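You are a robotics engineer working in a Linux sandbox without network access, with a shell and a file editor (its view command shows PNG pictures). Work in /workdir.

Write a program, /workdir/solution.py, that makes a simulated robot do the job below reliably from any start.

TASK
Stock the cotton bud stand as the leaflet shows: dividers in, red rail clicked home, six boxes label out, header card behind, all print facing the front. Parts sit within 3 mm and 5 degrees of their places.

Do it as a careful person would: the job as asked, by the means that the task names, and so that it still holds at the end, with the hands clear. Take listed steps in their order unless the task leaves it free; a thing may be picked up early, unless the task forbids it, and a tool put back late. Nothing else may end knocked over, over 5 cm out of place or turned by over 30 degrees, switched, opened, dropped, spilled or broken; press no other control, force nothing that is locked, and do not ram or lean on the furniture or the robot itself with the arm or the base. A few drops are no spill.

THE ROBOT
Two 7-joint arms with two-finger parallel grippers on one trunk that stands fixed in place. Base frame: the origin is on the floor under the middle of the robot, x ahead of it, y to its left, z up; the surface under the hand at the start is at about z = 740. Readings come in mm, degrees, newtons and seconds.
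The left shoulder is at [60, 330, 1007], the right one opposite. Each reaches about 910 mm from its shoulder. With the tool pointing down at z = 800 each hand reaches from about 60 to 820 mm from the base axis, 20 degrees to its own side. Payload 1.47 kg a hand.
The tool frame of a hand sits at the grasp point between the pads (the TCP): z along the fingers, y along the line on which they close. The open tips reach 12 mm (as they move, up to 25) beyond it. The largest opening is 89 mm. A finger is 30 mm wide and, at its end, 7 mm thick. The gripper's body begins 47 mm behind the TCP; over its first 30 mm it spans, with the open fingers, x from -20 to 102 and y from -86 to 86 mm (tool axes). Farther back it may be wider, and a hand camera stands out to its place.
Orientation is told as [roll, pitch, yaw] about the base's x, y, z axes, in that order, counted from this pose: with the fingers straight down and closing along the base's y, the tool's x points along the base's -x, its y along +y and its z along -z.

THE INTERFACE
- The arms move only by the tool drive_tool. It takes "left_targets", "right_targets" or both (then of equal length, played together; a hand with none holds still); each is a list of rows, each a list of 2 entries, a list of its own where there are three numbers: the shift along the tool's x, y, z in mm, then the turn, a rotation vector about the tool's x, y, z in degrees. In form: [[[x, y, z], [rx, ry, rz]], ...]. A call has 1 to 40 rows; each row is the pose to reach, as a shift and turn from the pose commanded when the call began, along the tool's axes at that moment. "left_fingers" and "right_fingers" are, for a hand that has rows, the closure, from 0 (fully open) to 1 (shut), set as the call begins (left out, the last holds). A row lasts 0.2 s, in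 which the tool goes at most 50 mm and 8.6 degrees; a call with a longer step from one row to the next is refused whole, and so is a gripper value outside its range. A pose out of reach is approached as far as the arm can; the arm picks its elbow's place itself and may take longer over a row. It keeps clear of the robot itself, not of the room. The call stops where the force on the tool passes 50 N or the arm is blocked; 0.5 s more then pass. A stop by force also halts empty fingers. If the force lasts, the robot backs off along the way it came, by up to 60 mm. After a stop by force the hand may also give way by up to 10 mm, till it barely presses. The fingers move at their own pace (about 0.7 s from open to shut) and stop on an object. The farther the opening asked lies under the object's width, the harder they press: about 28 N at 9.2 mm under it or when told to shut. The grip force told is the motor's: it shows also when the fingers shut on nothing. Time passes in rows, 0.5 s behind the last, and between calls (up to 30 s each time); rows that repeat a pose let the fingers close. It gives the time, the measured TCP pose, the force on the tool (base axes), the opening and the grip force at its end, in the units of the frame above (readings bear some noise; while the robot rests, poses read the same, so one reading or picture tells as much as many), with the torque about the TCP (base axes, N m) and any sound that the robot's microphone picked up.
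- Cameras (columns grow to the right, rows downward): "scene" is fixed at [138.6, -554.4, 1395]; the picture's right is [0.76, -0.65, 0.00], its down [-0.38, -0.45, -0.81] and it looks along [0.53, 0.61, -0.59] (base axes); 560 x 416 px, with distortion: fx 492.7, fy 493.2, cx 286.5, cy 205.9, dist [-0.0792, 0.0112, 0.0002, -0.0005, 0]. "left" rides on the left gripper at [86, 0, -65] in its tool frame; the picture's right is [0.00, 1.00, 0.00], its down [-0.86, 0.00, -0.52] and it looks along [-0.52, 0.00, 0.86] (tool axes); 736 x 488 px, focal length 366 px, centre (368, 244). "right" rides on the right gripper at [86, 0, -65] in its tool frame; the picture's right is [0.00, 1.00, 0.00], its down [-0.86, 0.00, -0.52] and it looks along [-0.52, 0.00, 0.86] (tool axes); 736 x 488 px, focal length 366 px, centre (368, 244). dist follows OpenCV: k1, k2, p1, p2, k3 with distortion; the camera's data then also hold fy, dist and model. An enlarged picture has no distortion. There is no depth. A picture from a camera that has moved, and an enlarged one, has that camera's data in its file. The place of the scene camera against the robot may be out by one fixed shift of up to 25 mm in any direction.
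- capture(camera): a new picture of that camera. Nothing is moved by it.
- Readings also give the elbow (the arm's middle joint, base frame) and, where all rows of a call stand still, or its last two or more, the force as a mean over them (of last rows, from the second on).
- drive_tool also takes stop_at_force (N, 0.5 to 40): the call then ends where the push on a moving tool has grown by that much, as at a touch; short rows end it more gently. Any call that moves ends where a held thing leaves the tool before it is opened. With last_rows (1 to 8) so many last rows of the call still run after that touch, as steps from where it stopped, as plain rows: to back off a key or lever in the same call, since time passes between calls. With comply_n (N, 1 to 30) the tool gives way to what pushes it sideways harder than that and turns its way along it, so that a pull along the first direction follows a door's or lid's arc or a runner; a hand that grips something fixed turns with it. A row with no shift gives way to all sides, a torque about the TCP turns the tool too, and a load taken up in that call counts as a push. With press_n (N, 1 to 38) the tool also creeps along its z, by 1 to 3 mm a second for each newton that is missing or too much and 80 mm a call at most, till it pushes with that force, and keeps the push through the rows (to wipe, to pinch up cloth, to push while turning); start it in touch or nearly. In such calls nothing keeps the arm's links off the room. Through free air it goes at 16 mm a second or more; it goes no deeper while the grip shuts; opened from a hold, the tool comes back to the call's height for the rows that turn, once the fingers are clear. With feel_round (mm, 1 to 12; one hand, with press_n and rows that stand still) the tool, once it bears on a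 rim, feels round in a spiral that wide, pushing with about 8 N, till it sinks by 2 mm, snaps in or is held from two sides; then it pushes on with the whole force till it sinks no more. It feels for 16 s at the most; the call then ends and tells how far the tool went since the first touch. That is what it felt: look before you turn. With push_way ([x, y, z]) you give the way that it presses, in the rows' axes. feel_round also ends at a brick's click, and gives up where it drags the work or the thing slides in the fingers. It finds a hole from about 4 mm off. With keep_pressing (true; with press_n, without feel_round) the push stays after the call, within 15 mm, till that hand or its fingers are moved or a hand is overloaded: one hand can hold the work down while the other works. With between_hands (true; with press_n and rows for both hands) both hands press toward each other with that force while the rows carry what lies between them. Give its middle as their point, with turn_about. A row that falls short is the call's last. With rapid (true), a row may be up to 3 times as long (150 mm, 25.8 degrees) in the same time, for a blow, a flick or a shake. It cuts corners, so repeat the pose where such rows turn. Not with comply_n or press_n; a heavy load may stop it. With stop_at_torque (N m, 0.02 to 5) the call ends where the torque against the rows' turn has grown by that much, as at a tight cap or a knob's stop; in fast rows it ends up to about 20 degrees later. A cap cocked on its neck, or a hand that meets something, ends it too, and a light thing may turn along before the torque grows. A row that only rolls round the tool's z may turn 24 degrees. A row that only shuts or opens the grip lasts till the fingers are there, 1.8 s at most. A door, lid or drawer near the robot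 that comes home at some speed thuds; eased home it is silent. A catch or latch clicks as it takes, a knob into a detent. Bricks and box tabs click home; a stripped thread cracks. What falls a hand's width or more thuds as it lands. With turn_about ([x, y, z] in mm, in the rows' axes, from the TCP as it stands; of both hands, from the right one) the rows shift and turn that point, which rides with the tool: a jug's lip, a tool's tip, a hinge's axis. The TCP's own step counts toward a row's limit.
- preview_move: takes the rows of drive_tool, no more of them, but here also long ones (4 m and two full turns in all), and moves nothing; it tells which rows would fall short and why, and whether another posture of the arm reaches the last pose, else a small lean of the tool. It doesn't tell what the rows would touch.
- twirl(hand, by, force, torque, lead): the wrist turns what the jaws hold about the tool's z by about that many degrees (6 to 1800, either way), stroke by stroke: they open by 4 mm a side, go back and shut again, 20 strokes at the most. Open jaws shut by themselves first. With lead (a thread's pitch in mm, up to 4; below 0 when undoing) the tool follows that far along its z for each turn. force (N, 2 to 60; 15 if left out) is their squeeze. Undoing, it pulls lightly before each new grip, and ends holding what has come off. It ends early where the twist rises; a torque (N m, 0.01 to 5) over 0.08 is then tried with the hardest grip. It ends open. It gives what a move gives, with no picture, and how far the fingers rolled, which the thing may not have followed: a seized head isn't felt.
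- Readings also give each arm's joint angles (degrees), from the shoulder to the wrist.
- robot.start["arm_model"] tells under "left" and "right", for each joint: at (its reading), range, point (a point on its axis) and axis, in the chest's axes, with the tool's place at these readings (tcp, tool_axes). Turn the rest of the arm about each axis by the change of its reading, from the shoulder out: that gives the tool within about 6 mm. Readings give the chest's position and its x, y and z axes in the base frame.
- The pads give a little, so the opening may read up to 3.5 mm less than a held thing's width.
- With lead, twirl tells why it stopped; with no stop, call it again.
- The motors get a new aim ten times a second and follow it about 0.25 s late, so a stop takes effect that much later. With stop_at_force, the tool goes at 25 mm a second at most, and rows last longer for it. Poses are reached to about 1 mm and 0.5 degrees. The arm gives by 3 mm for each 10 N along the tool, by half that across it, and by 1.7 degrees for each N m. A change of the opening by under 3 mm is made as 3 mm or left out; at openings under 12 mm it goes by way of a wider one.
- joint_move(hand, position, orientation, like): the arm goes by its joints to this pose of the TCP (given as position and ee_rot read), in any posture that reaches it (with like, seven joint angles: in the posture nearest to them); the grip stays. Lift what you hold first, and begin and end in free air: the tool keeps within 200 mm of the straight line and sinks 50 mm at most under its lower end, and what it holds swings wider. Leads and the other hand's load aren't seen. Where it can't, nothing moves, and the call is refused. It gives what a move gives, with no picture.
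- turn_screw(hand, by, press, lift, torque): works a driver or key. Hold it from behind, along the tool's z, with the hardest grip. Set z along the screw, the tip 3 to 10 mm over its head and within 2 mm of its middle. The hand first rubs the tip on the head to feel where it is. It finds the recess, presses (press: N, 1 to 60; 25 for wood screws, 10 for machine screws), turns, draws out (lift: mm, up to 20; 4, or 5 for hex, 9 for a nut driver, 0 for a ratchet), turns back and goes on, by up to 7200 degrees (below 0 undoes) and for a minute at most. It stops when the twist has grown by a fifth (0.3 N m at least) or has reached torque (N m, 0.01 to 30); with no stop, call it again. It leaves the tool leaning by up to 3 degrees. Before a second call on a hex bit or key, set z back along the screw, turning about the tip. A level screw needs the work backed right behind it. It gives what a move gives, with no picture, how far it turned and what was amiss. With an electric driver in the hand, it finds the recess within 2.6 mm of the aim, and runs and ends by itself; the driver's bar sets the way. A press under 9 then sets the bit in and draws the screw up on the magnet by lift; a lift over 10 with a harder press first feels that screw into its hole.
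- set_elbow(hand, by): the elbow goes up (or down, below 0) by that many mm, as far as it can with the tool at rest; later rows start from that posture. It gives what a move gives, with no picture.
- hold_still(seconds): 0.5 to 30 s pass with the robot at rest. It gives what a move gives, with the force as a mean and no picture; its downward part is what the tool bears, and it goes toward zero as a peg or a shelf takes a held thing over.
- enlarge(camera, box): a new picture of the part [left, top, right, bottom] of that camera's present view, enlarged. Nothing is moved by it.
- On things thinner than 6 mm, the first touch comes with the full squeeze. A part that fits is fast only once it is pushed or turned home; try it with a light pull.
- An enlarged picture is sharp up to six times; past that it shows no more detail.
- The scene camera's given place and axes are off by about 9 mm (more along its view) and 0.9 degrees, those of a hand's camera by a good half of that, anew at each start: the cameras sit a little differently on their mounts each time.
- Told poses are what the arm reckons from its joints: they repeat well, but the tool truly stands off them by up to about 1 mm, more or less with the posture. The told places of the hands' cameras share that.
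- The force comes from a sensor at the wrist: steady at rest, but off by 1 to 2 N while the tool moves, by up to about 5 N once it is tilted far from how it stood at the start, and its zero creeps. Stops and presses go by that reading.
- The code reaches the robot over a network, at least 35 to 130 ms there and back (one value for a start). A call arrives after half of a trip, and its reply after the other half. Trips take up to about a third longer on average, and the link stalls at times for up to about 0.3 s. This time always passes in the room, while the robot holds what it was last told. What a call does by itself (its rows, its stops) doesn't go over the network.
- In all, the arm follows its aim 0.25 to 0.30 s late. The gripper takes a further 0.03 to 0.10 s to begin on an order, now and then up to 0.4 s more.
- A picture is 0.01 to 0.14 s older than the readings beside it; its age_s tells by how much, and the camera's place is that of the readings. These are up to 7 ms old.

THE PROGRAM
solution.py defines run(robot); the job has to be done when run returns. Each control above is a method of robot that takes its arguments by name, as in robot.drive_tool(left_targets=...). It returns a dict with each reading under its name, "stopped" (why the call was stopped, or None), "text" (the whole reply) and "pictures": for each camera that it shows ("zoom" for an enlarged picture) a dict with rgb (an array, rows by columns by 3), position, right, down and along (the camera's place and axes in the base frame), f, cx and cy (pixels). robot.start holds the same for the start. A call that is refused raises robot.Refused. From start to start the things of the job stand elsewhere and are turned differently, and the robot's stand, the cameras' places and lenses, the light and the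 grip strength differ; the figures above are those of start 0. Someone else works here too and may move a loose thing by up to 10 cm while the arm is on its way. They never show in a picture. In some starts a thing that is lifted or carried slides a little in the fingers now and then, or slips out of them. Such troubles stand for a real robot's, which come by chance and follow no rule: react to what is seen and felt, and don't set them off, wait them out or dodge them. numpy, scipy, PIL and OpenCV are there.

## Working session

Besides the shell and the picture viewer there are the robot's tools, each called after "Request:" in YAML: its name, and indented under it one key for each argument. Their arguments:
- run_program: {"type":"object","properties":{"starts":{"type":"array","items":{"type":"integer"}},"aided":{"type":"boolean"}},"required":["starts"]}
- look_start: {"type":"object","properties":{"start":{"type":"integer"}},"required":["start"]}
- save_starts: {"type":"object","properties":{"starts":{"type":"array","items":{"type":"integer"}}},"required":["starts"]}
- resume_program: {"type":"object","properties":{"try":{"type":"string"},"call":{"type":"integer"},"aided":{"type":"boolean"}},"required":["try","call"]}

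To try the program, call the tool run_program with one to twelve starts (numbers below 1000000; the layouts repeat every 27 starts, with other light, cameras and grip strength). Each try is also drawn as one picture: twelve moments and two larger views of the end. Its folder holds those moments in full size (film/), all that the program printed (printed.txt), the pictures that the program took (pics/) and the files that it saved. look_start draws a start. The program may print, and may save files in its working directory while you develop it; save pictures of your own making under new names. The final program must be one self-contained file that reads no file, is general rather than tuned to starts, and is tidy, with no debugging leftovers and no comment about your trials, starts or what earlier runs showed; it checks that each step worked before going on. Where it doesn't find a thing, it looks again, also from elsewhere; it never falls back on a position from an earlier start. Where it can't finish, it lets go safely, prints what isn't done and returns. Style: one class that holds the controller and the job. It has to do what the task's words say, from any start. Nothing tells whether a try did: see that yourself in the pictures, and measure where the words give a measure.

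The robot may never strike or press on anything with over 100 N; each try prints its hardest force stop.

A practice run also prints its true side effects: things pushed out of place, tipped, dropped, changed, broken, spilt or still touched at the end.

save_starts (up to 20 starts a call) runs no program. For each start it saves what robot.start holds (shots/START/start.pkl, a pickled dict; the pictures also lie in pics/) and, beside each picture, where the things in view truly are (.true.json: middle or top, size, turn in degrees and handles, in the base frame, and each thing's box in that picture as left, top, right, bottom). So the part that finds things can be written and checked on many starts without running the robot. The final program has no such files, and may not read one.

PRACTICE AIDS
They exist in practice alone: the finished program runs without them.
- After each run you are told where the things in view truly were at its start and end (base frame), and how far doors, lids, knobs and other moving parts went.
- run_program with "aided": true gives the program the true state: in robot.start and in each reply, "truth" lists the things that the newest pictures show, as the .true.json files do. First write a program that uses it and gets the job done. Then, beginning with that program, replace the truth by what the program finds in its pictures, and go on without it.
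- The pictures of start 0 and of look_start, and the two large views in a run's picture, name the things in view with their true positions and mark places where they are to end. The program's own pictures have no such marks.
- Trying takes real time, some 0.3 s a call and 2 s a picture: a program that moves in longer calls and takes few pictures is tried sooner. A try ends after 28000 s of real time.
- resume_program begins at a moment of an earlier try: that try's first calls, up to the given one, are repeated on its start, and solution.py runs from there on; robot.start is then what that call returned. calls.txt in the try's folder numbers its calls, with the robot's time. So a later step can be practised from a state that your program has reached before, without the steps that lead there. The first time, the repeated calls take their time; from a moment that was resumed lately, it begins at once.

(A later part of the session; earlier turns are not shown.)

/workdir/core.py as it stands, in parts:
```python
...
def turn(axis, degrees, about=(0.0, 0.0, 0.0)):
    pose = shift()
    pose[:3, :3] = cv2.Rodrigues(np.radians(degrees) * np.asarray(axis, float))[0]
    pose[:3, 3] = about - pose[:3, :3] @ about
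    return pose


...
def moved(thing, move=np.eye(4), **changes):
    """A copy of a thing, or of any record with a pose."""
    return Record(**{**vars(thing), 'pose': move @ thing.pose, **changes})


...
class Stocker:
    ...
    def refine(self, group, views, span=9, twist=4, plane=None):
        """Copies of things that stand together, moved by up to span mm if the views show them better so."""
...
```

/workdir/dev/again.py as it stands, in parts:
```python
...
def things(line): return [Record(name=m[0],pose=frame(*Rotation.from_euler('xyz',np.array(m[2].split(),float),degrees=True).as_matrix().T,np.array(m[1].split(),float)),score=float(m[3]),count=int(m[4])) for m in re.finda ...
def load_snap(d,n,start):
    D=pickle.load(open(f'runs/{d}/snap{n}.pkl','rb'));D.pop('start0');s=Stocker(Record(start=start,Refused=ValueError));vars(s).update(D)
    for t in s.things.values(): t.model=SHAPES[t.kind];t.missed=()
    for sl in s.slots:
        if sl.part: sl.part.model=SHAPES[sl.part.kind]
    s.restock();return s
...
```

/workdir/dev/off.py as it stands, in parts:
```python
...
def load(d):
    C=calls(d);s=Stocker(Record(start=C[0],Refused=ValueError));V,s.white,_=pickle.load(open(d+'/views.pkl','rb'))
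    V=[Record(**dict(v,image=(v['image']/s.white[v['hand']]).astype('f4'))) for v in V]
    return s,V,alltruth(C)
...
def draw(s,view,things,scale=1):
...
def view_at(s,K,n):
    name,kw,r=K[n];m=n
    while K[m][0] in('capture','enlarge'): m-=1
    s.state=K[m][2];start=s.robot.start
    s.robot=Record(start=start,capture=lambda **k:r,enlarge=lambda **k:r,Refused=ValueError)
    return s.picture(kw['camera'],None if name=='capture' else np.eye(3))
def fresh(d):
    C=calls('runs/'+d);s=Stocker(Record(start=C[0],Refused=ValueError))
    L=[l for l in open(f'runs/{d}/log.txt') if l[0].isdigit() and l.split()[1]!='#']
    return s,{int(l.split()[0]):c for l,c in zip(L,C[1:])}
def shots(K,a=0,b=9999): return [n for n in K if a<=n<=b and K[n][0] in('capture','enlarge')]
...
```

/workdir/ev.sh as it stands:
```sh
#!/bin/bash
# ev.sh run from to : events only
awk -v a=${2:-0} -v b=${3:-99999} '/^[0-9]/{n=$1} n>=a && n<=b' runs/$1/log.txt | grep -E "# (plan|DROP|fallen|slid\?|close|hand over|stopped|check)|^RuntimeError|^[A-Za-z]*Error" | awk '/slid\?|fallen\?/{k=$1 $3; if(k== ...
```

Request:
run_program:
  starts: [75,76,77,78,79,80,81,82,83,84,85,86]
  aided: true

```text
start 75: the program ran to its end; ended at 613 s after 306 calls; force stops 0; side effects: none; picture: runs/043_start75/film.png
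truly, at the start (base frame, mm): cotton bud stand middle [706.0, -38.0, 780.0], turned -88.0 degrees; lane divider middle [685.0, 338.0, 798.0], turned -7.0 degrees; lane divider middle [503.0, -418.0, 798.0], turned 4.0 degrees; header card middle [691.0, 379.0, 841.0], turned -7.0 degrees; new bud box middle [494.0, 214.0, 778.0], turned -74.0 degrees; new bud box middle [608.0, 210.0, 778.0], turned 90.0 degrees; new bud box middle [683.0, 233.0, 778.0], turned -84.0 degrees; new bud box middle [438.0, -299.0, 778.0], turned 83.0 degrees; new bud box middle [619.0, -322.0, 778.0], turned -90.0 degrees; new bud box middle [722.0, -283.0, 778.0], turned 37.0 degrees; price rail middle [529.0, -37.0, 761.0], turned -107.0 degrees; rail rest middle [529.0, -37.0, 747.0], turned -107.0 degrees; divider rest middle [503.0, -418.0, 755.0], turned 4.0 degrees; card rest middle [688.0, 358.0, 755.0], turned -7.0 degrees
truly, at the end (base frame, mm): cotton bud stand middle [706.0, -38.0, 780.0], turned -88.0 degrees; lane divider middle [706.0, -96.0, 799.0], turned 2.0 degrees; lane divider middle [503.0, -418.0, 798.0], turned 4.0 degrees; header card middle [772.0, 368.0, 863.0], turned -7.0 degrees; new bud box middle [494.0, 214.0, 778.0], turned -74.0 degrees; new bud box middle [608.0, 210.0, 778.0], turned 90.0 degrees; new bud box middle [683.0, 233.0, 778.0], turned -84.0 degrees; new bud box middle [438.0, -299.0, 778.0], turned 83.0 degrees; new bud box middle [619.0, -322.0, 778.0], turned -90.0 degrees; new bud box middle [722.0, -283.0, 778.0], turned 37.0 degrees; price rail middle [529.0, -37.0, 761.0], turned -107.0 degrees; divider rest middle [503.0, -418.0, 755.0], turned 4.0 degrees
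Setback: the right divider is not to be seen.
Setback: the right divider is not where it was.
Setback: the right divider is not to be found.
Setback: the right divider is not to be found.
Setback: the right divider is not to be found.
Setback: the right divider is not to be found.
Setback: the right divider is not to be found.
Setback: the right divider is not to be found.
Setback: no divider can be brought to its place.
Setback: no divider can be brought to its place.
Setback: no divider can be brought to its place.
Setback: no divider can be brought to its place.
Setback: no divider can be brought to its place.
Setback: no divider can be brought to its place.
Setback: no divider can be brought to its place.
Setback: no divider can be brought to its place.
Not done: divider, rail, box, box, box, box, box, box, card
cpu 161 calls 306

start 76: the program ran to its end; ended at 805 s after 458 calls; force stops 0; side effects: none; picture: runs/043_start76/film.png
truly, at the start (base frame, mm): cotton bud stand middle [689.0, 96.0, 780.0], turned -87.0 degrees; lane divider middle [735.0, 459.0, 798.0], turned 2.0 degrees; lane divider middle [737.0, -276.0, 798.0], turned 6.0 degrees; header card middle [733.0, 499.0, 841.0], turned 2.0 degrees; new bud box middle [433.0, 285.0, 778.0], turned 82.0 degrees; new bud box middle [668.0, 351.0, 778.0], turned 99.0 degrees; new bud box middle [772.0, 360.0, 778.0], turned -91.0 degrees; new bud box middle [557.0, -161.0, 778.0], turned 79.0 degrees; new bud box middle [640.0, -166.0, 778.0], turned -75.0 degrees; new bud box middle [794.0, -160.0, 778.0], turned -63.0 degrees; price rail middle [526.0, 96.0, 761.0], turned -84.0 degrees; large wash carton middle [450.0, 778.0, 807.0], turned -96.0 degrees; price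 card middle [340.0, 780.0, 776.0], turned -180.0 degrees; price card rest middle [340.0, 780.0, 751.0], turned -180.0 degrees; almond ticket middle [530.0, -585.0, 771.0], turned -90.0 degrees; wild fig ticket middle [530.0, -660.0, 771.0], turned -90.0 degrees
truly, at the end (base frame, mm): cotton bud stand middle [688.0, 96.0, 780.0], turned -86.0 degrees; lane divider middle [682.0, 152.0, 799.0], turned 4.0 degrees; lane divider middle [690.0, 38.0, 799.0], turned 4.0 degrees; header card middle [761.0, 101.0, 871.0], turned -86.0 degrees; new bud box middle [713.0, 97.0, 844.0], turned -86.0 degrees; new bud box middle [705.0, 212.0, 844.0], turned -86.0 degrees; new bud box middle [635.0, 207.0, 796.0], turned -86.0 degrees; new bud box middle [643.0, 92.0, 796.0], turned -86.0 degrees; new bud box middle [719.0, -18.0, 844.0], turned -86.0 degrees; new bud box middle [652.0, -22.0, 796.0], turned -86.0 degrees; price rail middle [618.0, 91.0, 762.0], turned -86.0 degrees; almond tester middle [570.0, -435.0, 792.0], turned -10.0 degrees
Setback: the box 5 is not where it was.
The stand is stocked.
cpu 95 calls 458

start 77: the program ran to its end; ended at 896 s after 480 calls; force stops 0; side effects: none; picture: runs/043_start77/film.png
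truly, at the start (base frame, mm): cotton bud stand middle [693.0, 108.0, 780.0], turned -92.0 degrees; lane divider middle [768.0, 508.0, 798.0], turned 6.0 degrees; lane divider middle [732.0, -296.0, 798.0], turned -13.0 degrees; header card middle [764.0, 549.0, 841.0], turned 6.0 degrees; new bud box middle [534.0, 370.0, 778.0], turned -69.0 degrees; new bud box middle [624.0, 389.0, 778.0], turned 83.0 degrees; new bud box middle [707.0, 380.0, 778.0], turned -80.0 degrees; new bud box middle [544.0, -191.0, 778.0], turned 56.0 degrees; new bud box middle [658.0, -167.0, 778.0], turned 80.0 degrees; new bud box middle [760.0, -179.0, 778.0], turned -93.0 degrees; price rail middle [518.0, 91.0, 761.0], turned -84.0 degrees; rail rest middle [518.0, 91.0, 747.0], turned -84.0 degrees; almond tester middle [570.0, -435.0, 792.0], turned -10.0 degrees; wild fig tester middle [655.0, -425.0, 792.0], turned -78.0 degrees; divider rest middle [732.0, -296.0, 755.0], turned -13.0 degrees
truly, at the end (base frame, mm): cotton bud stand middle [682.0, 106.0, 780.0], turned -88.0 degrees; lane divider middle [678.0, 163.0, 799.0], turned 2.0 degrees; lane divider middle [683.0, 48.0, 799.0], turned 3.0 degrees; header card middle [751.0, 108.0, 871.0], turned -88.0 degrees; new bud box middle [707.0, 107.0, 844.0], turned -87.0 degrees; new bud box middle [712.0, -8.0, 844.0], turned -88.0 degrees; new bud box middle [701.0, 222.0, 844.0], turned -88.0 degrees; new bud box middle [632.0, 218.0, 796.0], turned -88.0 degrees; new bud box middle [637.0, 104.0, 796.0], turned -88.0 degrees; new bud box middle [643.0, -11.0, 796.0], turned -88.0 degrees; price rail middle [612.0, 103.0, 762.0], turned -88.0 degrees; almond tester middle [570.0, -435.0, 792.0], turned -10.0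 degrees
Setback: the left hand did not get through.
Setback: the box 2 is not where it was.
Setback: the way to the card is not free.
Setback: the card is not where it was.
The stand is stocked.
cpu 163 calls 480

start 78: the program ran to its end; ended at 875 s after 491 calls; force stops 0; side effects: none; picture: runs/043_start78/film.png
truly, at the start (base frame, mm): cotton bud stand middle [639.0, -57.0, 780.0], turned -87.0 degrees; lane divider middle [643.0, 358.0, 798.0], turned 20.0 degrees; lane divider middle [582.0, -449.0, 798.0], turned 30.0 degrees; header card middle [629.0, 396.0, 841.0], turned 20.0 degrees; new bud box middle [548.0, 234.0, 778.0], turned -94.0 degrees; new bud box middle [624.0, 209.0, 778.0], turned 82.0 degrees; new bud box middle [796.0, 170.0, 778.0], turned -69.0 degrees; new bud box middle [445.0, -301.0, 778.0], turned 72.0 degrees; new bud box middle [578.0, -318.0, 778.0], turned -92.0 degrees; new bud box middle [698.0, -306.0, 778.0], turned -88.0 degrees; price rail middle [484.0, -41.0, 761.0], turned -95.0 degrees; rail rest middle [484.0, -41.0, 747.0], turned -95.0 degrees; card rest middle [636.0, 377.0, 755.0], turned 20.0 degrees; divider rest middle [582.0, -449.0, 755.0], turned 30.0 degrees
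truly, at the end (base frame, mm): cotton bud stand middle [639.0, -57.0, 780.0], turned -87.0 degrees; lane divider middle [635.0, 0.0, 799.0], turned 3.0 degrees; lane divider middle [640.0, -114.0, 799.0], turned 3.0 degrees; header card middle [709.0, -52.0, 871.0], turned -87.0 degrees; new bud box middle [658.0, 60.0, 844.0], turned -87.0 degrees; new bud box middle [594.0, -59.0, 796.0], turned -87.0 degrees; new bud box middle [599.0, -173.0, 796.0], turned -87.0 degrees; new bud box middle [589.0, 57.0, 796.0], turned -87.0 degrees; new bud box middle [670.0, -170.0, 844.0], turned -87.0 degrees; new bud box middle [664.0, -55.0, 844.0], turned -88.0 degrees; price rail middle [569.0, -60.0, 762.0], turned -87.0 degrees
Setback: the box 3 slipped out of the fingers.
Setback: the box 1 is not where it was.
The stand is stocked.
cpu 115 calls 491

start 79: the program ran to its end; ended at 764 s after 402 calls; force stops 0; side effects: none; picture: runs/043_start79/film.png
truly, at the start (base frame, mm): cotton bud stand middle [624.0, 111.0, 780.0], turned -93.0 degrees; lane divider middle [519.0, 487.0, 798.0], turned -4.0 degrees; lane divider middle [649.0, -315.0, 798.0], turned 18.0 degrees; header card middle [522.0, 528.0, 841.0], turned -4.0 degrees; new bud box middle [533.0, 363.0, 778.0], turned -89.0 degrees; new bud box middle [613.0, 380.0, 778.0], turned 111.0 degrees; new bud box middle [704.0, 364.0, 778.0], turned -102.0 degrees; new bud box middle [521.0, -169.0, 778.0], turned 66.0 degrees; new bud box middle [614.0, -192.0, 778.0], turned -91.0 degrees; new bud box middle [804.0, -139.0, 778.0], turned 177.0 degrees; price rail middle [458.0, 97.0, 761.0], turned -99.0 degrees; card rest middle [520.0, 507.0, 755.0], turned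 -4.0 degrees; rail rest middle [458.0, 97.0, 747.0], turned -99.0 degrees; divider rest middle [649.0, -315.0, 755.0], turned 18.0 degrees; leaflet middle [864.0, 178.0, 873.0], turned -86.0 degrees; almond tester middle [520.0, -435.0, 792.0], turned -10.0 degrees
truly, at the end (base frame, mm): cotton bud stand middle [624.0, 111.0, 780.0], turned -93.0 degrees; lane divider middle [625.0, 169.0, 799.0], turned -3.0 degrees; lane divider middle [620.0, 55.0, 798.0], turned -3.0 degrees; header card middle [693.0, 108.0, 871.0], turned -93.0 degrees; new bud box middle [649.0, 110.0, 844.0], turned -93.0 degrees; new bud box middle [579.0, 114.0, 796.0], turned -93.0 degrees; new bud box middle [655.0, 226.0, 844.0], turned -93.0 degrees; new bud box middle [573.0, 0.0, 796.0], turned -93.0 degrees; new bud box middle [643.0, -5.0, 844.0], turned -93.0 degrees; new bud box middle [585.0, 227.0, 796.0], turned -93.0 degrees; price rail middle [554.0, 115.0, 762.0], turned -93.0 degrees; almond tester middle [520.0, -435.0, 792.0], turned -10.0 degrees; wild fig tester middle [605.0, -425.0, 792.0], turned -78.0 degrees
The stand is stocked.
cpu 164 calls 402

start 80: the program ran to its end; ended at 781 s after 431 calls; force stops 0; side effects: none; picture: runs/043_start80/film.png
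truly, at the start (base frame, mm): cotton bud stand middle [658.0, 43.0, 780.0], turned -84.0 degrees; lane divider middle [516.0, 419.0, 798.0], turned -4.0 degrees; lane divider middle [612.0, -340.0, 798.0], turned 4.0 degrees; header card middle [519.0, 460.0, 841.0], turned -4.0 degrees; new bud box middle [494.0, 321.0, 778.0], turned -71.0 degrees; new bud box middle [610.0, 316.0, 778.0], turned 99.0 degrees; new bud box middle [720.0, 353.0, 778.0], turned -64.0 degrees; new bud box middle [501.0, -194.0, 778.0], turned 92.0 degrees; new bud box middle [586.0, -222.0, 778.0], turned -114.0 degrees; new bud box middle [751.0, -233.0, 778.0], turned -51.0 degrees; price rail middle [464.0, 64.0, 761.0], turned -105.0 degrees; card rest middle [517.0, 439.0, 755.0], turned -4.0 degrees; rail rest middle [464.0, 64.0, 747.0], turned -105.0 degrees; divider rest middle [612.0, -340.0, 755.0], turned 4.0 degrees; almond tester middle [520.0, -485.0, 792.0], turned -10.0 degrees; wild fig tester middle [605.0, -475.0, 792.0], turned -78.0 degrees
truly, at the end (base frame, mm): cotton bud stand middle [658.0, 43.0, 780.0], turned -84.0 degrees; lane divider middle [651.0, 100.0, 799.0], turned 6.0 degrees; lane divider middle [664.0, -14.0, 799.0], turned 6.0 degrees; header card middle [731.0, 52.0, 871.0], turned -84.0 degrees; new bud box middle [672.0, 160.0, 844.0], turned -84.0 degrees; new bud box middle [614.0, 38.0, 796.0], turned -84.0 degrees; new bud box middle [683.0, 46.0, 844.0], turned -84.0 degrees; new bud box middle [603.0, 153.0, 796.0], turned -84.0 degrees; new bud box middle [695.0, -69.0, 844.0], turned -84.0 degrees; new bud box middle [626.0, -76.0, 796.0], turned -84.0 degrees; price rail middle [589.0, 35.0, 762.0], turned -84.0 degrees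; almond tester middle [520.0, -485.0, 792.0], turned -10.0 degrees; card rest middle [517.0, 437.0, 755.0], turned -4.0 degrees
Setback: the box 2 is not where it was.
The stand is stocked.
cpu 106 calls 431

start 81: the program ran to its end; ended at 744 s after 399 calls; force stops 0; side effects: none; picture: runs/043_start81/film.png
truly, at the start (base frame, mm): cotton bud stand middle [636.0, 111.0, 780.0], turned -93.0 degrees; lane divider middle [631.0, 505.0, 798.0], turned -17.0 degrees; lane divider middle [619.0, -329.0, 798.0], turned -3.0 degrees; header card middle [643.0, 544.0, 841.0], turned -17.0 degrees; new bud box middle [482.0, 357.0, 778.0], turned -167.0 degrees; new bud box middle [593.0, 369.0, 778.0], turned 103.0 degrees; new bud box middle [668.0, 378.0, 778.0], turned -84.0 degrees; new bud box middle [518.0, -187.0, 778.0], turned -27.0 degrees; new bud box middle [630.0, -175.0, 778.0], turned 98.0 degrees; new bud box middle [814.0, -159.0, 778.0], turned -120.0 degrees; price rail middle [463.0, 114.0, 761.0], turned -82.0 degrees; rail rest middle [463.0, 114.0, 747.0], turned -82.0 degrees; divider rest middle [619.0, -329.0, 755.0], turned -3.0 degrees; almond tester middle [520.0, -435.0, 792.0], turned -10.0 degrees; wild fig tester middle [605.0, -425.0, 792.0], turned -78.0 degrees
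truly, at the end (base frame, mm): cotton bud stand middle [636.0, 111.0, 780.0], turned -93.0 degrees; lane divider middle [637.0, 168.0, 798.0], turned -3.0 degrees; lane divider middle [633.0, 54.0, 799.0], turned -3.0 degrees; header card middle [706.0, 108.0, 871.0], turned -93.0 degrees; new bud box middle [667.0, 225.0, 844.0], turned -93.0 degrees; new bud box middle [596.0, 228.0, 796.0], turned -93.0 degrees; new bud box middle [661.0, 110.0, 844.0], turned -93.0 degrees; new bud box middle [656.0, -5.0, 844.0], turned -93.0 degrees; new bud box middle [591.0, 114.0, 796.0], turned -93.0 degrees; new bud box middle [588.0, -2.0, 796.0], turned -92.0 degrees; price rail middle [566.0, 114.0, 762.0], turned -93.0 degrees; almond tester middle [520.0, -435.0, 792.0], turned -10.0 degrees; wild fig tester middle [605.0, -425.0, 792.0], turned -78.0 degrees
The stand is stocked.
cpu 121 calls 399

start 82: the program ran to its end; ended at 960 s after 536 calls; force stops 0; side effects: none; picture: runs/043_start82/film.png
truly, at the start (base frame, mm): cotton bud stand middle [671.0, 47.0, 780.0], turned -84.0 degrees; lane divider middle [714.0, 463.0, 798.0], turned 21.0 degrees; lane divider middle [589.0, -339.0, 798.0], turned -13.0 degrees; header card middle [699.0, 501.0, 841.0], turned 21.0 degrees; new bud box middle [435.0, 305.0, 778.0], turned -82.0 degrees; new bud box middle [515.0, 301.0, 778.0], turned 92.0 degrees; new bud box middle [640.0, 325.0, 778.0], turned -79.0 degrees; new bud box middle [441.0, -208.0, 778.0], turned 80.0 degrees; new bud box middle [627.0, -224.0, 778.0], turned -86.0 degrees; new bud box middle [735.0, -262.0, 778.0], turned -59.0 degrees; price rail middle [465.0, 49.0, 761.0], turned -75.0 degrees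; almond ticket middle [480.0, -635.0, 771.0], turned -90.0 degrees; wild fig ticket middle [480.0, -710.0, 771.0], turned -90.0 degrees; rail rest middle [465.0, 49.0, 747.0], turned -75.0 degrees; ticket rest middle [480.0, -710.0, 751.0], turned -90.0 degrees; almond tester middle [520.0, -485.0, 792.0], turned -10.0 degrees
truly, at the end (base frame, mm): cotton bud stand middle [671.0, 47.0, 780.0], turned -84.0 degrees; lane divider middle [663.0, 103.0, 799.0], turned 6.0 degrees; lane divider middle [676.0, -10.0, 799.0], turned 6.0 degrees; header card middle [743.0, 54.0, 871.0], turned -84.0 degrees; new bud box middle [684.0, 164.0, 844.0], turned -84.0 degrees; new bud box middle [614.0, 157.0, 796.0], turned -84.0 degrees; new bud box middle [696.0, 49.0, 844.0], turned -84.0 degrees; new bud box middle [639.0, -72.0, 796.0], turned -84.0 degrees; new bud box middle [707.0, -65.0, 844.0], turned -84.0 degrees; new bud box middle [626.0, 42.0, 796.0], turned -84.0 degrees; price rail middle [601.0, 39.0, 762.0], turned -84.0 degrees; almond tester middle [520.0, -485.0, 792.0], turned -10.0 degrees; divider rest middle [589.0, -339.0, 755.0], turned -13.0 degrees
Setback: the box 3 slipped out of the fingers.
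Setback: the box 6 slipped out of the fingers.
Setback: the box 1 slipped out of the fingers.
Setback: the box 1 slipped out of the fingers.
The stand is stocked.
cpu 123 calls 536

start 83: the program ran to its end; ended at 765 s after 433 calls; force stops 0; side effects: none; picture: runs/043_start83/film.png
truly, at the start (base frame, mm): cotton bud stand middle [692.0, 91.0, 780.0], turned -96.0 degrees; lane divider middle [593.0, 492.0, 798.0], turned -14.0 degrees; lane divider middle [631.0, -330.0, 798.0], turned -21.0 degrees; header card middle [602.0, 532.0, 841.0], turned -14.0 degrees; new bud box middle [428.0, 302.0, 778.0], turned -77.0 degrees; new bud box middle [609.0, 367.0, 778.0], turned 101.0 degrees; new bud box middle [753.0, 352.0, 778.0], turned -95.0 degrees; new bud box middle [454.0, -168.0, 778.0], turned 84.0 degrees; new bud box middle [564.0, -189.0, 778.0], turned -127.0 degrees; new bud box middle [685.0, -173.0, 778.0], turned -139.0 degrees; price rail middle [527.0, 101.0, 761.0], turned -84.0 degrees; rail rest middle [527.0, 101.0, 747.0], turned -84.0 degrees; card rest middle [598.0, 512.0, 755.0], turned -14.0 degrees
truly, at the end (base frame, mm): cotton bud stand middle [674.0, 88.0, 780.0], turned -89.0 degrees; lane divider middle [672.0, 146.0, 799.0], turned 1.0 degrees; lane divider middle [673.0, 31.0, 799.0], turned 1.0 degrees; header card middle [743.0, 88.0, 871.0], turned -89.0 degrees; new bud box middle [699.0, 89.0, 844.0], turned -89.0 degrees; new bud box middle [627.0, 202.0, 796.0], turned -89.0 degrees; new bud box middle [697.0, 204.0, 844.0], turned -89.0 degrees; new bud box middle [630.0, -26.0, 796.0], turned -89.0 degrees; new bud box middle [631.0, 88.0, 796.0], turned -89.0 degrees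; new bud box middle [701.0, -27.0, 844.0], turned -89.0 degrees; price rail middle [604.0, 87.0, 762.0], turned -89.0 degrees; almond tester middle [520.0, -435.0, 792.0], turned -10.0 degrees; wild fig tester middle [605.0, -425.0, 792.0], turned -78.0 degrees
The stand is stocked.
cpu 102 calls 433

start 84: the program ran to its end; ended at 820 s after 442 calls; force stops 0; side effects: none; picture: runs/043_start84/film.png
truly, at the start (base frame, mm): cotton bud stand middle [633.0, -50.0, 780.0], turned -89.0 degrees; lane divider middle [685.0, 366.0, 798.0], turned 16.0 degrees; lane divider middle [742.0, -439.0, 798.0], turned -30.0 degrees; header card middle [674.0, 405.0, 841.0], turned 16.0 degrees; new bud box middle [476.0, 215.0, 778.0], turned -83.0 degrees; new bud box middle [563.0, 227.0, 778.0], turned 72.0 degrees; new bud box middle [800.0, 216.0, 778.0], turned 31.0 degrees; new bud box middle [503.0, -302.0, 778.0], turned 64.0 degrees; new bud box middle [606.0, -354.0, 778.0], turned -86.0 degrees; new bud box middle [695.0, -299.0, 778.0], turned -109.0 degrees; price rail middle [459.0, -37.0, 761.0], turned -81.0 degrees; rail rest middle [459.0, -37.0, 747.0], turned -81.0 degrees; almond tester middle [520.0, -585.0, 792.0], turned -10.0 degrees; wild fig tester middle [605.0, -575.0, 792.0], turned -78.0 degrees; divider rest middle [742.0, -439.0, 755.0], turned -30.0 degrees; card rest middle [680.0, 385.0, 755.0], turned 16.0 degrees
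truly, at the end (base frame, mm): cotton bud stand middle [633.0, -50.0, 780.0], turned -89.0 degrees; lane divider middle [631.0, 7.0, 799.0], turned 1.0 degrees; lane divider middle [632.0, -108.0, 798.0], turned 1.0 degrees; header card middle [702.0, -49.0, 871.0], turned -89.0 degrees; new bud box middle [655.0, 65.0, 844.0], turned -89.0 degrees; new bud box middle [589.0, -51.0, 796.0], turned -89.0 degrees; new bud box middle [589.0, -165.0, 796.0], turned -89.0 degrees; new bud box middle [586.0, 64.0, 796.0], turned -89.0 degrees; new bud box middle [659.0, -50.0, 844.0], turned -89.0 degrees; new bud box middle [660.0, -165.0, 844.0], turned -89.0 degrees; price rail middle [563.0, -52.0, 762.0], turned -89.0 degrees
Setback: not all boxes are to be seen.
Setback: the box 4 is not where it was.
The stand is stocked.
cpu 148 calls 442

start 85: the program ran to its end; ended at 731 s after 409 calls; force stops 0; side effects: none; picture: runs/043_start85/film.png
truly, at the start (base frame, mm): cotton bud stand middle [679.0, 33.0, 780.0], turned -93.0 degrees; lane divider middle [595.0, -375.0, 798.0], turned 17.0 degrees; header card middle [727.0, 491.0, 841.0], turned 26.0 degrees; new bud box middle [518.0, 348.0, 778.0], turned -131.0 degrees; new bud box middle [613.0, 289.0, 778.0], turned 90.0 degrees; new bud box middle [771.0, 316.0, 778.0], turned -94.0 degrees; new bud box middle [470.0, -210.0, 778.0], turned 62.0 degrees; new bud box middle [586.0, -235.0, 778.0], turned -81.0 degrees; new bud box middle [739.0, -227.0, 778.0], turned -72.0 degrees; price rail middle [517.0, 72.0, 761.0], turned -80.0 degrees; large wash carton middle [400.0, 728.0, 807.0], turned -96.0 degrees; price card middle [290.0, 730.0, 776.0], turned -180.0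 degrees; price card rest middle [290.0, 730.0, 751.0], turned -180.0 degrees; small cream carton middle [500.0, 730.0, 785.0], turned -177.0 degrees; divider rest middle [595.0, -375.0, 755.0], turned 17.0 degrees; rail rest middle [517.0, 72.0, 747.0], turned -80.0 degrees
truly, at the end (base frame, mm): cotton bud stand middle [671.0, 32.0, 780.0], turned -90.0 degrees; lane divider middle [669.0, 90.0, 799.0], turned 0.0 degrees; lane divider middle [668.0, -26.0, 799.0], turned 0.0 degrees; header card middle [741.0, 31.0, 871.0], turned -90.0 degrees; new bud box middle [696.0, 32.0, 844.0], turned -90.0 degrees; new bud box middle [696.0, 146.0, 844.0], turned -90.0 degrees; new bud box middle [626.0, -83.0, 796.0], turned -90.0 degrees; new bud box middle [625.0, 147.0, 796.0], turned -90.0 degrees; new bud box middle [696.0, -83.0, 844.0], turned -90.0 degrees; new bud box middle [626.0, 32.0, 796.0], turned -90.0 degrees; price rail middle [600.0, 32.0, 762.0], turned -90.0 degrees; almond tester middle [520.0, -485.0, 792.0], turned -10.0 degrees
The stand is stocked.
cpu 103 calls 409

start 86: the program ran to its end; ended at 774 s after 411 calls; force stops 0; side effects: none; picture: runs/043_start86/film.png
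truly, at the start (base frame, mm): cotton bud stand middle [655.0, 134.0, 780.0], turned -95.0 degrees; lane divider middle [649.0, 548.0, 798.0], turned -4.0 degrees; lane divider middle [725.0, -267.0, 798.0], turned -20.0 degrees; header card middle [652.0, 588.0, 841.0], turned -4.0 degrees; new bud box middle [526.0, 424.0, 778.0], turned -106.0 degrees; new bud box middle [619.0, 440.0, 778.0], turned 65.0 degrees; new bud box middle [802.0, 391.0, 778.0], turned -85.0 degrees; new bud box middle [477.0, -121.0, 778.0], turned 59.0 degrees; new bud box middle [615.0, -123.0, 778.0], turned -106.0 degrees; new bud box middle [709.0, -141.0, 778.0], turned -68.0 degrees; price rail middle [517.0, 140.0, 761.0], turned -89.0 degrees; rail rest middle [517.0, 140.0, 747.0], turned -89.0 degrees; almond tester middle [520.0, -385.0, 792.0], turned -10.0 degrees
truly, at the end (base frame, mm): cotton bud stand middle [655.0, 134.0, 780.0], turned -95.0 degrees; lane divider middle [659.0, 191.0, 798.0], turned -5.0 degrees; lane divider middle [648.0, 77.0, 799.0], turned -5.0 degrees; header card middle [724.0, 128.0, 871.0], turned -95.0 degrees; new bud box middle [680.0, 132.0, 844.0], turned -95.0 degrees; new bud box middle [690.0, 246.0, 844.0], turned -95.0 degrees; new bud box middle [601.0, 24.0, 796.0], turned -95.0 degrees; new bud box middle [620.0, 251.0, 796.0], turned -95.0 degrees; new bud box middle [611.0, 138.0, 796.0], turned -95.0 degrees; new bud box middle [670.0, 17.0, 844.0], turned -95.0 degrees; price rail middle [585.0, 141.0, 762.0], turned -95.0 degrees; almond tester middle [520.0, -385.0, 792.0], turned -10.0 degrees; wild fig tester middle [605.0, -375.0, 792.0], turned -78.0 degrees; almond ticket middle [480.0, -535.0, 771.0], turned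 -90.0 degrees
The stand is stocked.
cpu 118 calls 411
```

```bash
cd /workdir && W=200 ./ev.sh 043_start75 | head -30; grep -m2 "# \[stand" runs/043_start75/log.txt | tr ']' '\n' | tr -s ' ' | tr -d '\n' | sed 's/ \[\([a-z]\)/\n\1/g' | cut -c1-100; ls runs/043_start75/snap* | tr '\n' ' '; cat > t6.py <<'E'
from dev.again import *
d='043_start75';s0,K=fresh(d);sn=sorted(int(f.split('snap')[1][:-4]) for f in glob.glob(f'runs/{d}/snap*.pkl'))
s=load_snap(d,sn[2],s0.robot.start)
ns=shots(K,0,sn[1])[2:4]+shots(K,sn[1],sn[2])[2:4];print(ns)
V=[view_at(s,K,n) for n in ns]
ims=[draw(s,v,[s.things['right divider'],s.things['divider rest']]) for v in V]
cv2.imwrite('o.png',np.vstack([np.hstack(ims[:2]),np.hstack(ims[2:])]))
E
export OMP_NUM_THREADS=1 OPENBLAS_NUM_THREADS=1; python t6.py
```

```text
!! the right divider is not to be seen
59 # plan right divider right 1.73 26 4 [4.22 0. 98.92 0. 172. 0. ]
66 # close look [right divider [503.7 -417.8 746.1] [-0.2 0. -176.2] s=0.36 n=97] [divider rest [503.3 -417.9 739.9] [-0.1 -0. -176.2] s=0.90 n=82]
!! the right divider is not where it was
91 # slid? [right divider [503.5 -417.6 746. ] [-0.3 0. -176.2] s=0.33 n=550] [divider rest [503.4 -417.9 739.6] [0. -0. -176.3] s=0.89 n=520]
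91 # fallen? [right divider [552. -728.9 770.7] [88.8 -0.1 90.3] s=0.54 n=526]
!! the right divider is not to be found
115 # slid? [right divider [503.7 -416.5 745.9] [-0.8 0. -175.6] s=0.32 n=591] [divider rest [503.5 -417.8 739.6] [0. -0. -176.2] s=0.83 n=511]
115 # fallen? [right divider [656.5 -728.6 773.3] [-91.2 0.1 90.2] s=0.59 n=623]
!! the right divider is not to be found
141 # slid? [right divider [504.2 -417.4 746.3] [-0.8 0. -176.4] s=0.33 n=444] [divider rest [504. -418. 739.7] [0. 0. -176.3] s=0.84 n=441]
141 # fallen? [right divider [494.8 -138.4 758.9] [-4.9 -4.4 73.8] s=0.45 n=324]
!! the right divider is not to be found
168 # slid? [right divider [503.6 -417.8 746. ] [-0.9 0. -176.3] s=0.23 n=448] [divider rest [503.6 -418.5 739.2] [0.2 0.1 -176.2] s=0.87 n=487]
168 # fallen? [right divider [503.5 -418. 763. ] [1.2 0.1 4.2] s=0.48 n=473]
!! the right divider is not to be found
191 # slid? [right divider [503.8 -419.4 746.2] [0.7 0. -174.5] s=0.23 n=375] [divider rest [503.4 -417.2 739.2] [-0. 0.1 -176.1] s=0.78 n=399]
191 # fallen? [right divider [597.1 -664. 770.5] [-90.1 -1.1 -179.9] s=0.47 n=752]
!! the right divider is not to be found
216 # slid? [right divider [503.3 -415.3 746.1] [-3.6 0. -176.3] s=0.42 n=660] [divider rest [503.3 -417.8 739.2] [-0. 0. -176.2] s=0.86 n=541]
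216 # fallen? [right divider [533.7 -729.7 772.2] [91.6 1. 90. ] s=0.54 n=575]
!! the right divider is not to be found
239 # slid? [right divider [503.3 -415.6 746. ] [-3.3 -0. -176.4] s=0.30 n=638] [divider rest [503.3 -417.8 739.4] [0.1 -0. -176.3] s=0.83 n=512]
239 # fallen? [right divider [597. -666.7 769.6] [-89.7 -1.2 179.8] s=0.54 n=361]
239 # plan card left 1.09 42 4 [0. 0. 172.61 180. 0. 0. ]
245 # close look [card [690.6 378.1 745.6] [0.4 0. -7.2] s=0.91 n=53] [card rest [688.2 358.1 739.1] [0. -0. -7.3] s=0.92 n=57] [left divider [684.3 338.7 745. ] [0.2 -0.1 -7.3] s=0.87 n=101]
257 # plan left divider left 3.15 34 4 [-33.19 0. 61. 173.87 0. 46.59]
263 # close look [left divider [686.9 336.9 745.2] [-0. -0. -7.1] s=0.91 n=84] [card rest [687.3 356.9 739.7] [0. 0. -7.1] s=0.85 n=28] [card [797.1 363.4 770.9] [0.1 -14.6 -7.1] s=0.74 n=22]
288 # stopped -0.54 [0.29 -0.22 -0.63 -0.08 0.15 -0.06]
293 # check [left divider [706. -95.4 746.1] [-0. 0.1 1.8] s=0.92 n=154] [-0.01 -0.2 -0.21 0. 0.21 0.05] 0.0
59 #
stand [706.4 -38.1 739.7 [ 0. -0. -88.3 s=0.98 n=1322
leaflet [914. -68.2 740.  [ -0. 0. -89.9 s=0.72 n=95
box 1 [ 438.2 -299.5 740.2 [-0.1 0.1 82.9 s=0.92 n=353
box 2 [ 722.9 -283. 739.9 [ 0.1 0. 36.9 s=0.90 n=676
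box 3 [ 619.5 -322.1 739.9 [ -0.2 0. -90.1 s=0.89 n=799
box 4 [607.8 211. 740.  [ 0.2 -0. 90.3 s=0.83 n=810
box 5 [683.1 234.1 739.9 [ -0.1 -0. -84.2 s=0.81 n=810
box 6 [494.5 214.5 739.9 [ 0. 0. -73.8 s=0.73 n=512
rail rest [529.2 -36.9 739.6 [ -0.1 -0.1 -107.  s=0.87 n=379
rail [529.2 -37.2 744.9 [ 0.1 -0.1 -107.1 s=0.81 n=372
card rest [688.2 358.1 739.5 [ 0. -0. -7.2 s=0.62 n=272
card [690.8 379.2 745.6 [ 0.6 0. -7.2 s=0.89 n=180
divider rest [ 503.6 -418.9 740.  [ -0.1 -0. -176.2 s=0.91 n=206
right divider [ 503.3 -418.8 746.  [ -1. 0. -176.2 s=0.45 n=92
left divider [685.6 339.4 745.4 [-0. -0. -7.2 s=0.94 n=304
runs/043_start75/snap0.pkl runs/043_start75/snap116.pkl runs/043_start75/snap142.pkl runs/043_start75/snap169.pkl runs/043_start75/snap192.pkl runs/043_start75/snap217.pkl runs/043_start75/snap293.pkl runs/043_start75/snap295.pkl runs/043_start75/snap297.pkl runs/043_start75/snap299.pkl runs/043_start75/snap300.pkl runs/043_start75/snap301.pkl runs/043_start75/snap302.pkl runs/043_start75/snap303.pkl runs/043_start75/snap45.pkl runs/043_start75/snap59.pkl runs/043_start75/snap68.pkl runs/043_start75/snap92.pkl [10, 13, 56, 59]
```

View /workdir/o.png

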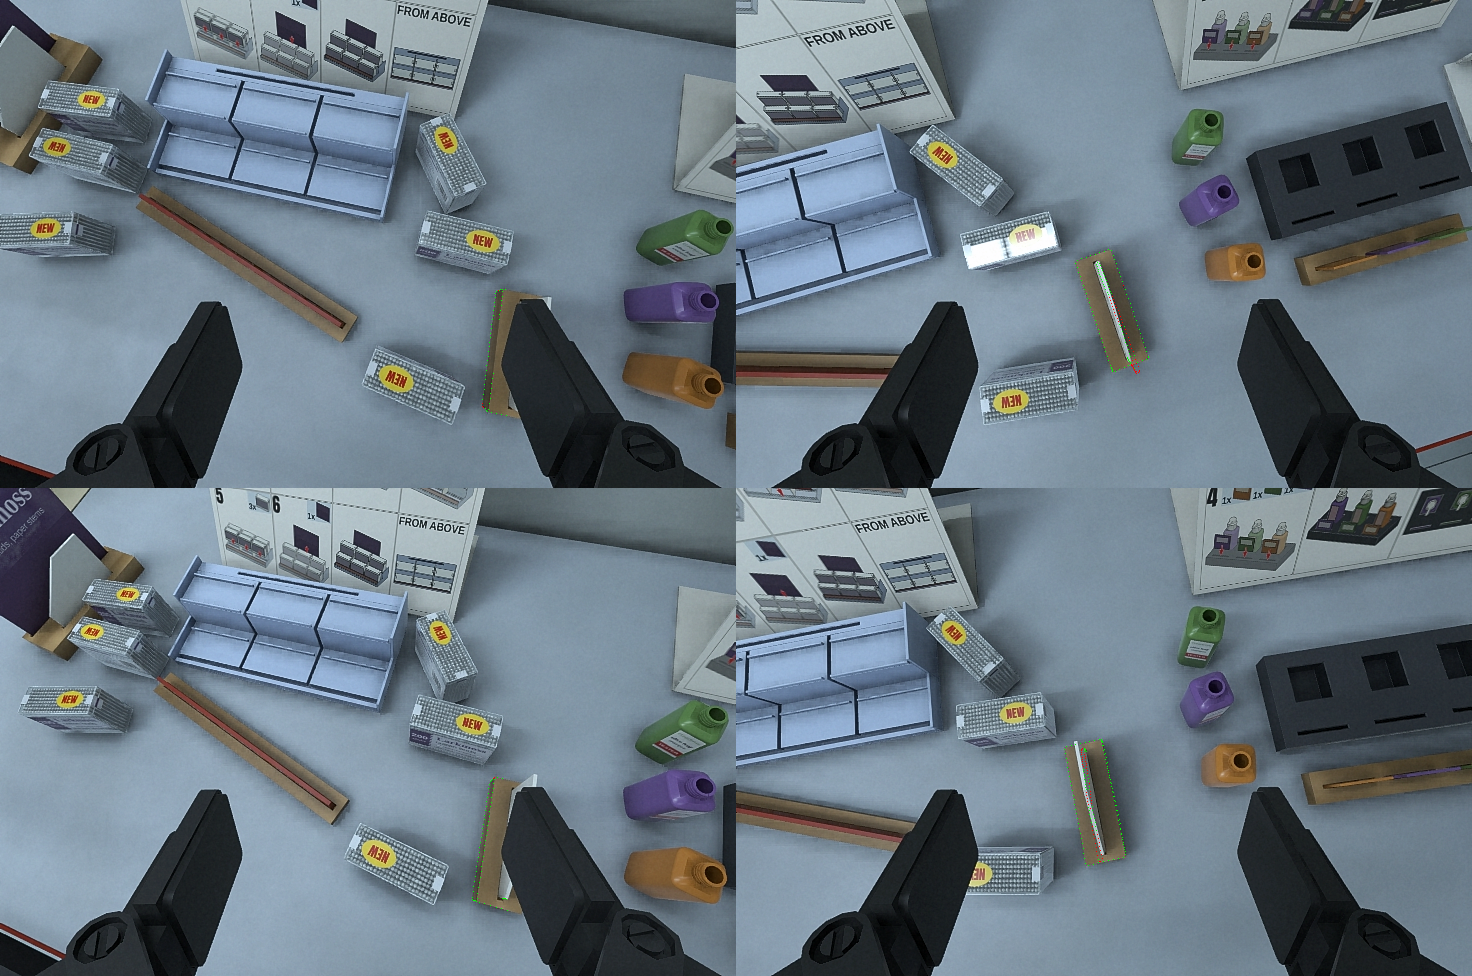

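```bash
cd /workdir && cat > t6.py <<'E'
from dev.again import *
for d in sorted(glob.glob('runs/037*')+glob.glob('runs/043*')):
    d=d[5:];s0,K=fresh(d);sn=sorted(int(f.split('snap')[1][:-4]) for f in glob.glob(f'runs/{d}/snap*.pkl'))
    for a,b in zip(sn,sn[1:]):
        if pickle.load(open(f'runs/{d}/snap{b}.pkl','rb'))['surveyed']: break
    s=load_snap(d,b,s0.robot.start);V=[view_at(s,K,n) for n in shots(K,a+1,b)[:4]];out=[]
    for name in('left divider','right divider'):
        p=s.things[name];c=[s.refine([moved(p,pose=p.pose@turn(Z,y))],V,3,1)[0] for y in(0,180)]
        out.append(' '.join(f'{x.score:.2f}/{x.count}' for x in c))
    print(d,out,' '.join(f'{t.score:.2f}' for t in s.things.values()),flush=True)
E
export OMP_NUM_THREADS=1 OPENBLAS_NUM_THREADS=1; python t6.py
```

```text
037_start40 ['0.92/209 0.67/186', '0.96/164 0.40/142'] 0.98 0.69 0.90 0.89 0.84 0.83 0.82 0.74 0.91 0.99 0.83 0.85 0.96 0.96 0.91
037_start41 ['0.96/182 0.33/202', '0.95/304 0.42/305'] 0.97 0.86 0.94 0.87 0.87 0.86 0.84 0.82 0.86 0.92 0.72 0.90 0.94 0.94 0.96
037_start42 ['0.96/219 0.49/196', '0.95/212 0.62/211'] 0.94 0.85 0.86 0.85 0.82 0.82 0.79 0.75 0.84 0.90 0.85 0.94 0.89 0.95 0.96
037_start43 ['0.96/155 0.61/137', '0.95/303 0.31/303'] 0.99 0.87 0.89 0.88 0.83 0.79 0.78 0.76 0.87 0.80 0.93 0.96 0.77 0.95 0.96
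037_start44 ['0.94/202 0.55/205', '0.94/198 0.58/184'] 0.98 0.81 0.90 0.88 0.82 0.81 0.78 0.76 0.81 0.94 0.90 0.93 0.96 0.92 0.95
037_start45 ['0.92/203 0.39/203', '0.90/255 0.52/255'] 0.99 0.84 0.87 0.86 0.85 0.85 0.81 0.80 0.90 0.85 0.93 0.92 0.88 0.89 0.92
037_start46 ['0.97/202 0.40/243', '0.93/213 0.44/204'] 0.99 0.80 0.92 0.85 0.85 0.84 0.82 0.79 0.78 0.94 0.77 0.92 0.87 0.93 0.97
037_start47 ['0.93/198 0.42/196', '0.97/177 0.64/153'] 0.99 0.85 0.88 0.87 0.86 0.83 0.82 0.81 0.83 0.98 0.90 0.87 0.96 0.97 0.93
037_start49 ['0.96/203 0.59/244', '0.96/303 0.30/303'] 0.99 0.93 0.91 0.88 0.87 0.83 0.82 0.81 0.94 0.88 0.86 0.94 0.87 0.95 0.96
037_start50 ['0.93/202 0.28/242', '0.95/288 0.46/329'] 0.95 0.84 0.90 0.89 0.85 0.84 0.84 0.75 0.83 0.90 0.72 0.72 0.84 0.95 0.93
037_start51 ['0.93/209 0.53/213', '0.97/176 0.51/177'] 0.99 0.91 0.88 0.87 0.86 0.86 0.81 0.81 0.92 0.98 0.87 0.83 0.88 0.97 0.93
037_start52 ['0.96/171 0.46/159', '0.96/247 0.40/234'] 0.98 0.87 0.95 0.89 0.89 0.85 0.83 0.75 0.80 0.95 0.65 0.89 0.83 0.96 0.96
043_start75 ['0.94/304 0.38/303', '0.91/98 0.85/119'] 0.98 0.72 0.92 0.90 0.89 0.83 0.81 0.73 0.87 0.81 0.62 0.89 0.91 0.45 0.94
043_start76 ['0.95/203 0.59/244', '0.97/297 0.39/304'] 1.00 0.85 0.91 0.90 0.89 0.87 0.84 0.82 0.95 0.91 0.88 0.93 0.93 0.96 0.95
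043_start77 ['0.94/202 0.39/243', '0.97/297 0.42/305'] 0.99 0.89 0.95 0.91 0.90 0.89 0.88 0.80 0.86 0.90 0.76 0.88 0.91 0.96 0.94
043_start78 ['0.92/201 0.35/198', '0.95/168 0.47/163'] 0.99 0.90 0.92 0.90 0.88 0.83 0.82 0.81 0.92 0.98 0.85 0.83 0.87 0.95 0.92
043_start79 ['0.97/157 0.47/147', '0.94/262 0.48/245'] 0.98 0.85 0.93 0.87 0.83 0.80 0.79 0.75 0.80 0.95 0.62 0.79 0.81 0.96 0.96
043_start80 ['0.88/107 0.59/110', '0.89/209 0.42/202'] 0.98 0.88 0.92 0.89 0.81 0.79 0.76 0.70 0.75 0.96 0.82 0.83 0.88 0.93 0.88
043_start81 ['0.97/209 0.31/223', '0.94/215 0.43/198'] 0.99 0.85 0.93 0.90 0.86 0.85 0.81 0.80 0.91 0.97 0.84 0.93 0.77 0.93 0.97
043_start82 ['0.95/210 0.64/228', '0.94/208 0.36/207'] 0.97 0.89 0.92 0.87 0.86 0.83 0.82 0.79 0.80 0.93 0.74 0.93 0.78 0.92 0.95
043_start83 ['0.96/191 0.42/191', '0.92/232 0.57/237'] 0.99 0.69 0.93 0.90 0.86 0.85 0.85 0.80 0.94 0.88 0.71 0.95 0.86 0.93 0.96
043_start84 ['0.96/256 0.53/275', '0.92/303 0.49/341'] 0.96 0.85 0.89 0.88 0.84 0.84 0.80 0.75 0.90 0.91 0.77 0.84 0.91 0.92 0.96
043_start85 ['0.90/203 0.43/203', '0.98/202 0.58/187'] 0.99 0.86 0.89 0.88 0.87 0.85 0.79 0.78 0.91 0.91 0.74 0.83 0.96 0.93 0.90
043_start86 ['0.97/202 0.26/202', '0.93/297 0.30/304'] 0.99 0.86 0.91 0.91 0.91 0.89 0.86 0.80 0.93 0.97 0.88 0.92 0.83 0.93 0.97
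```

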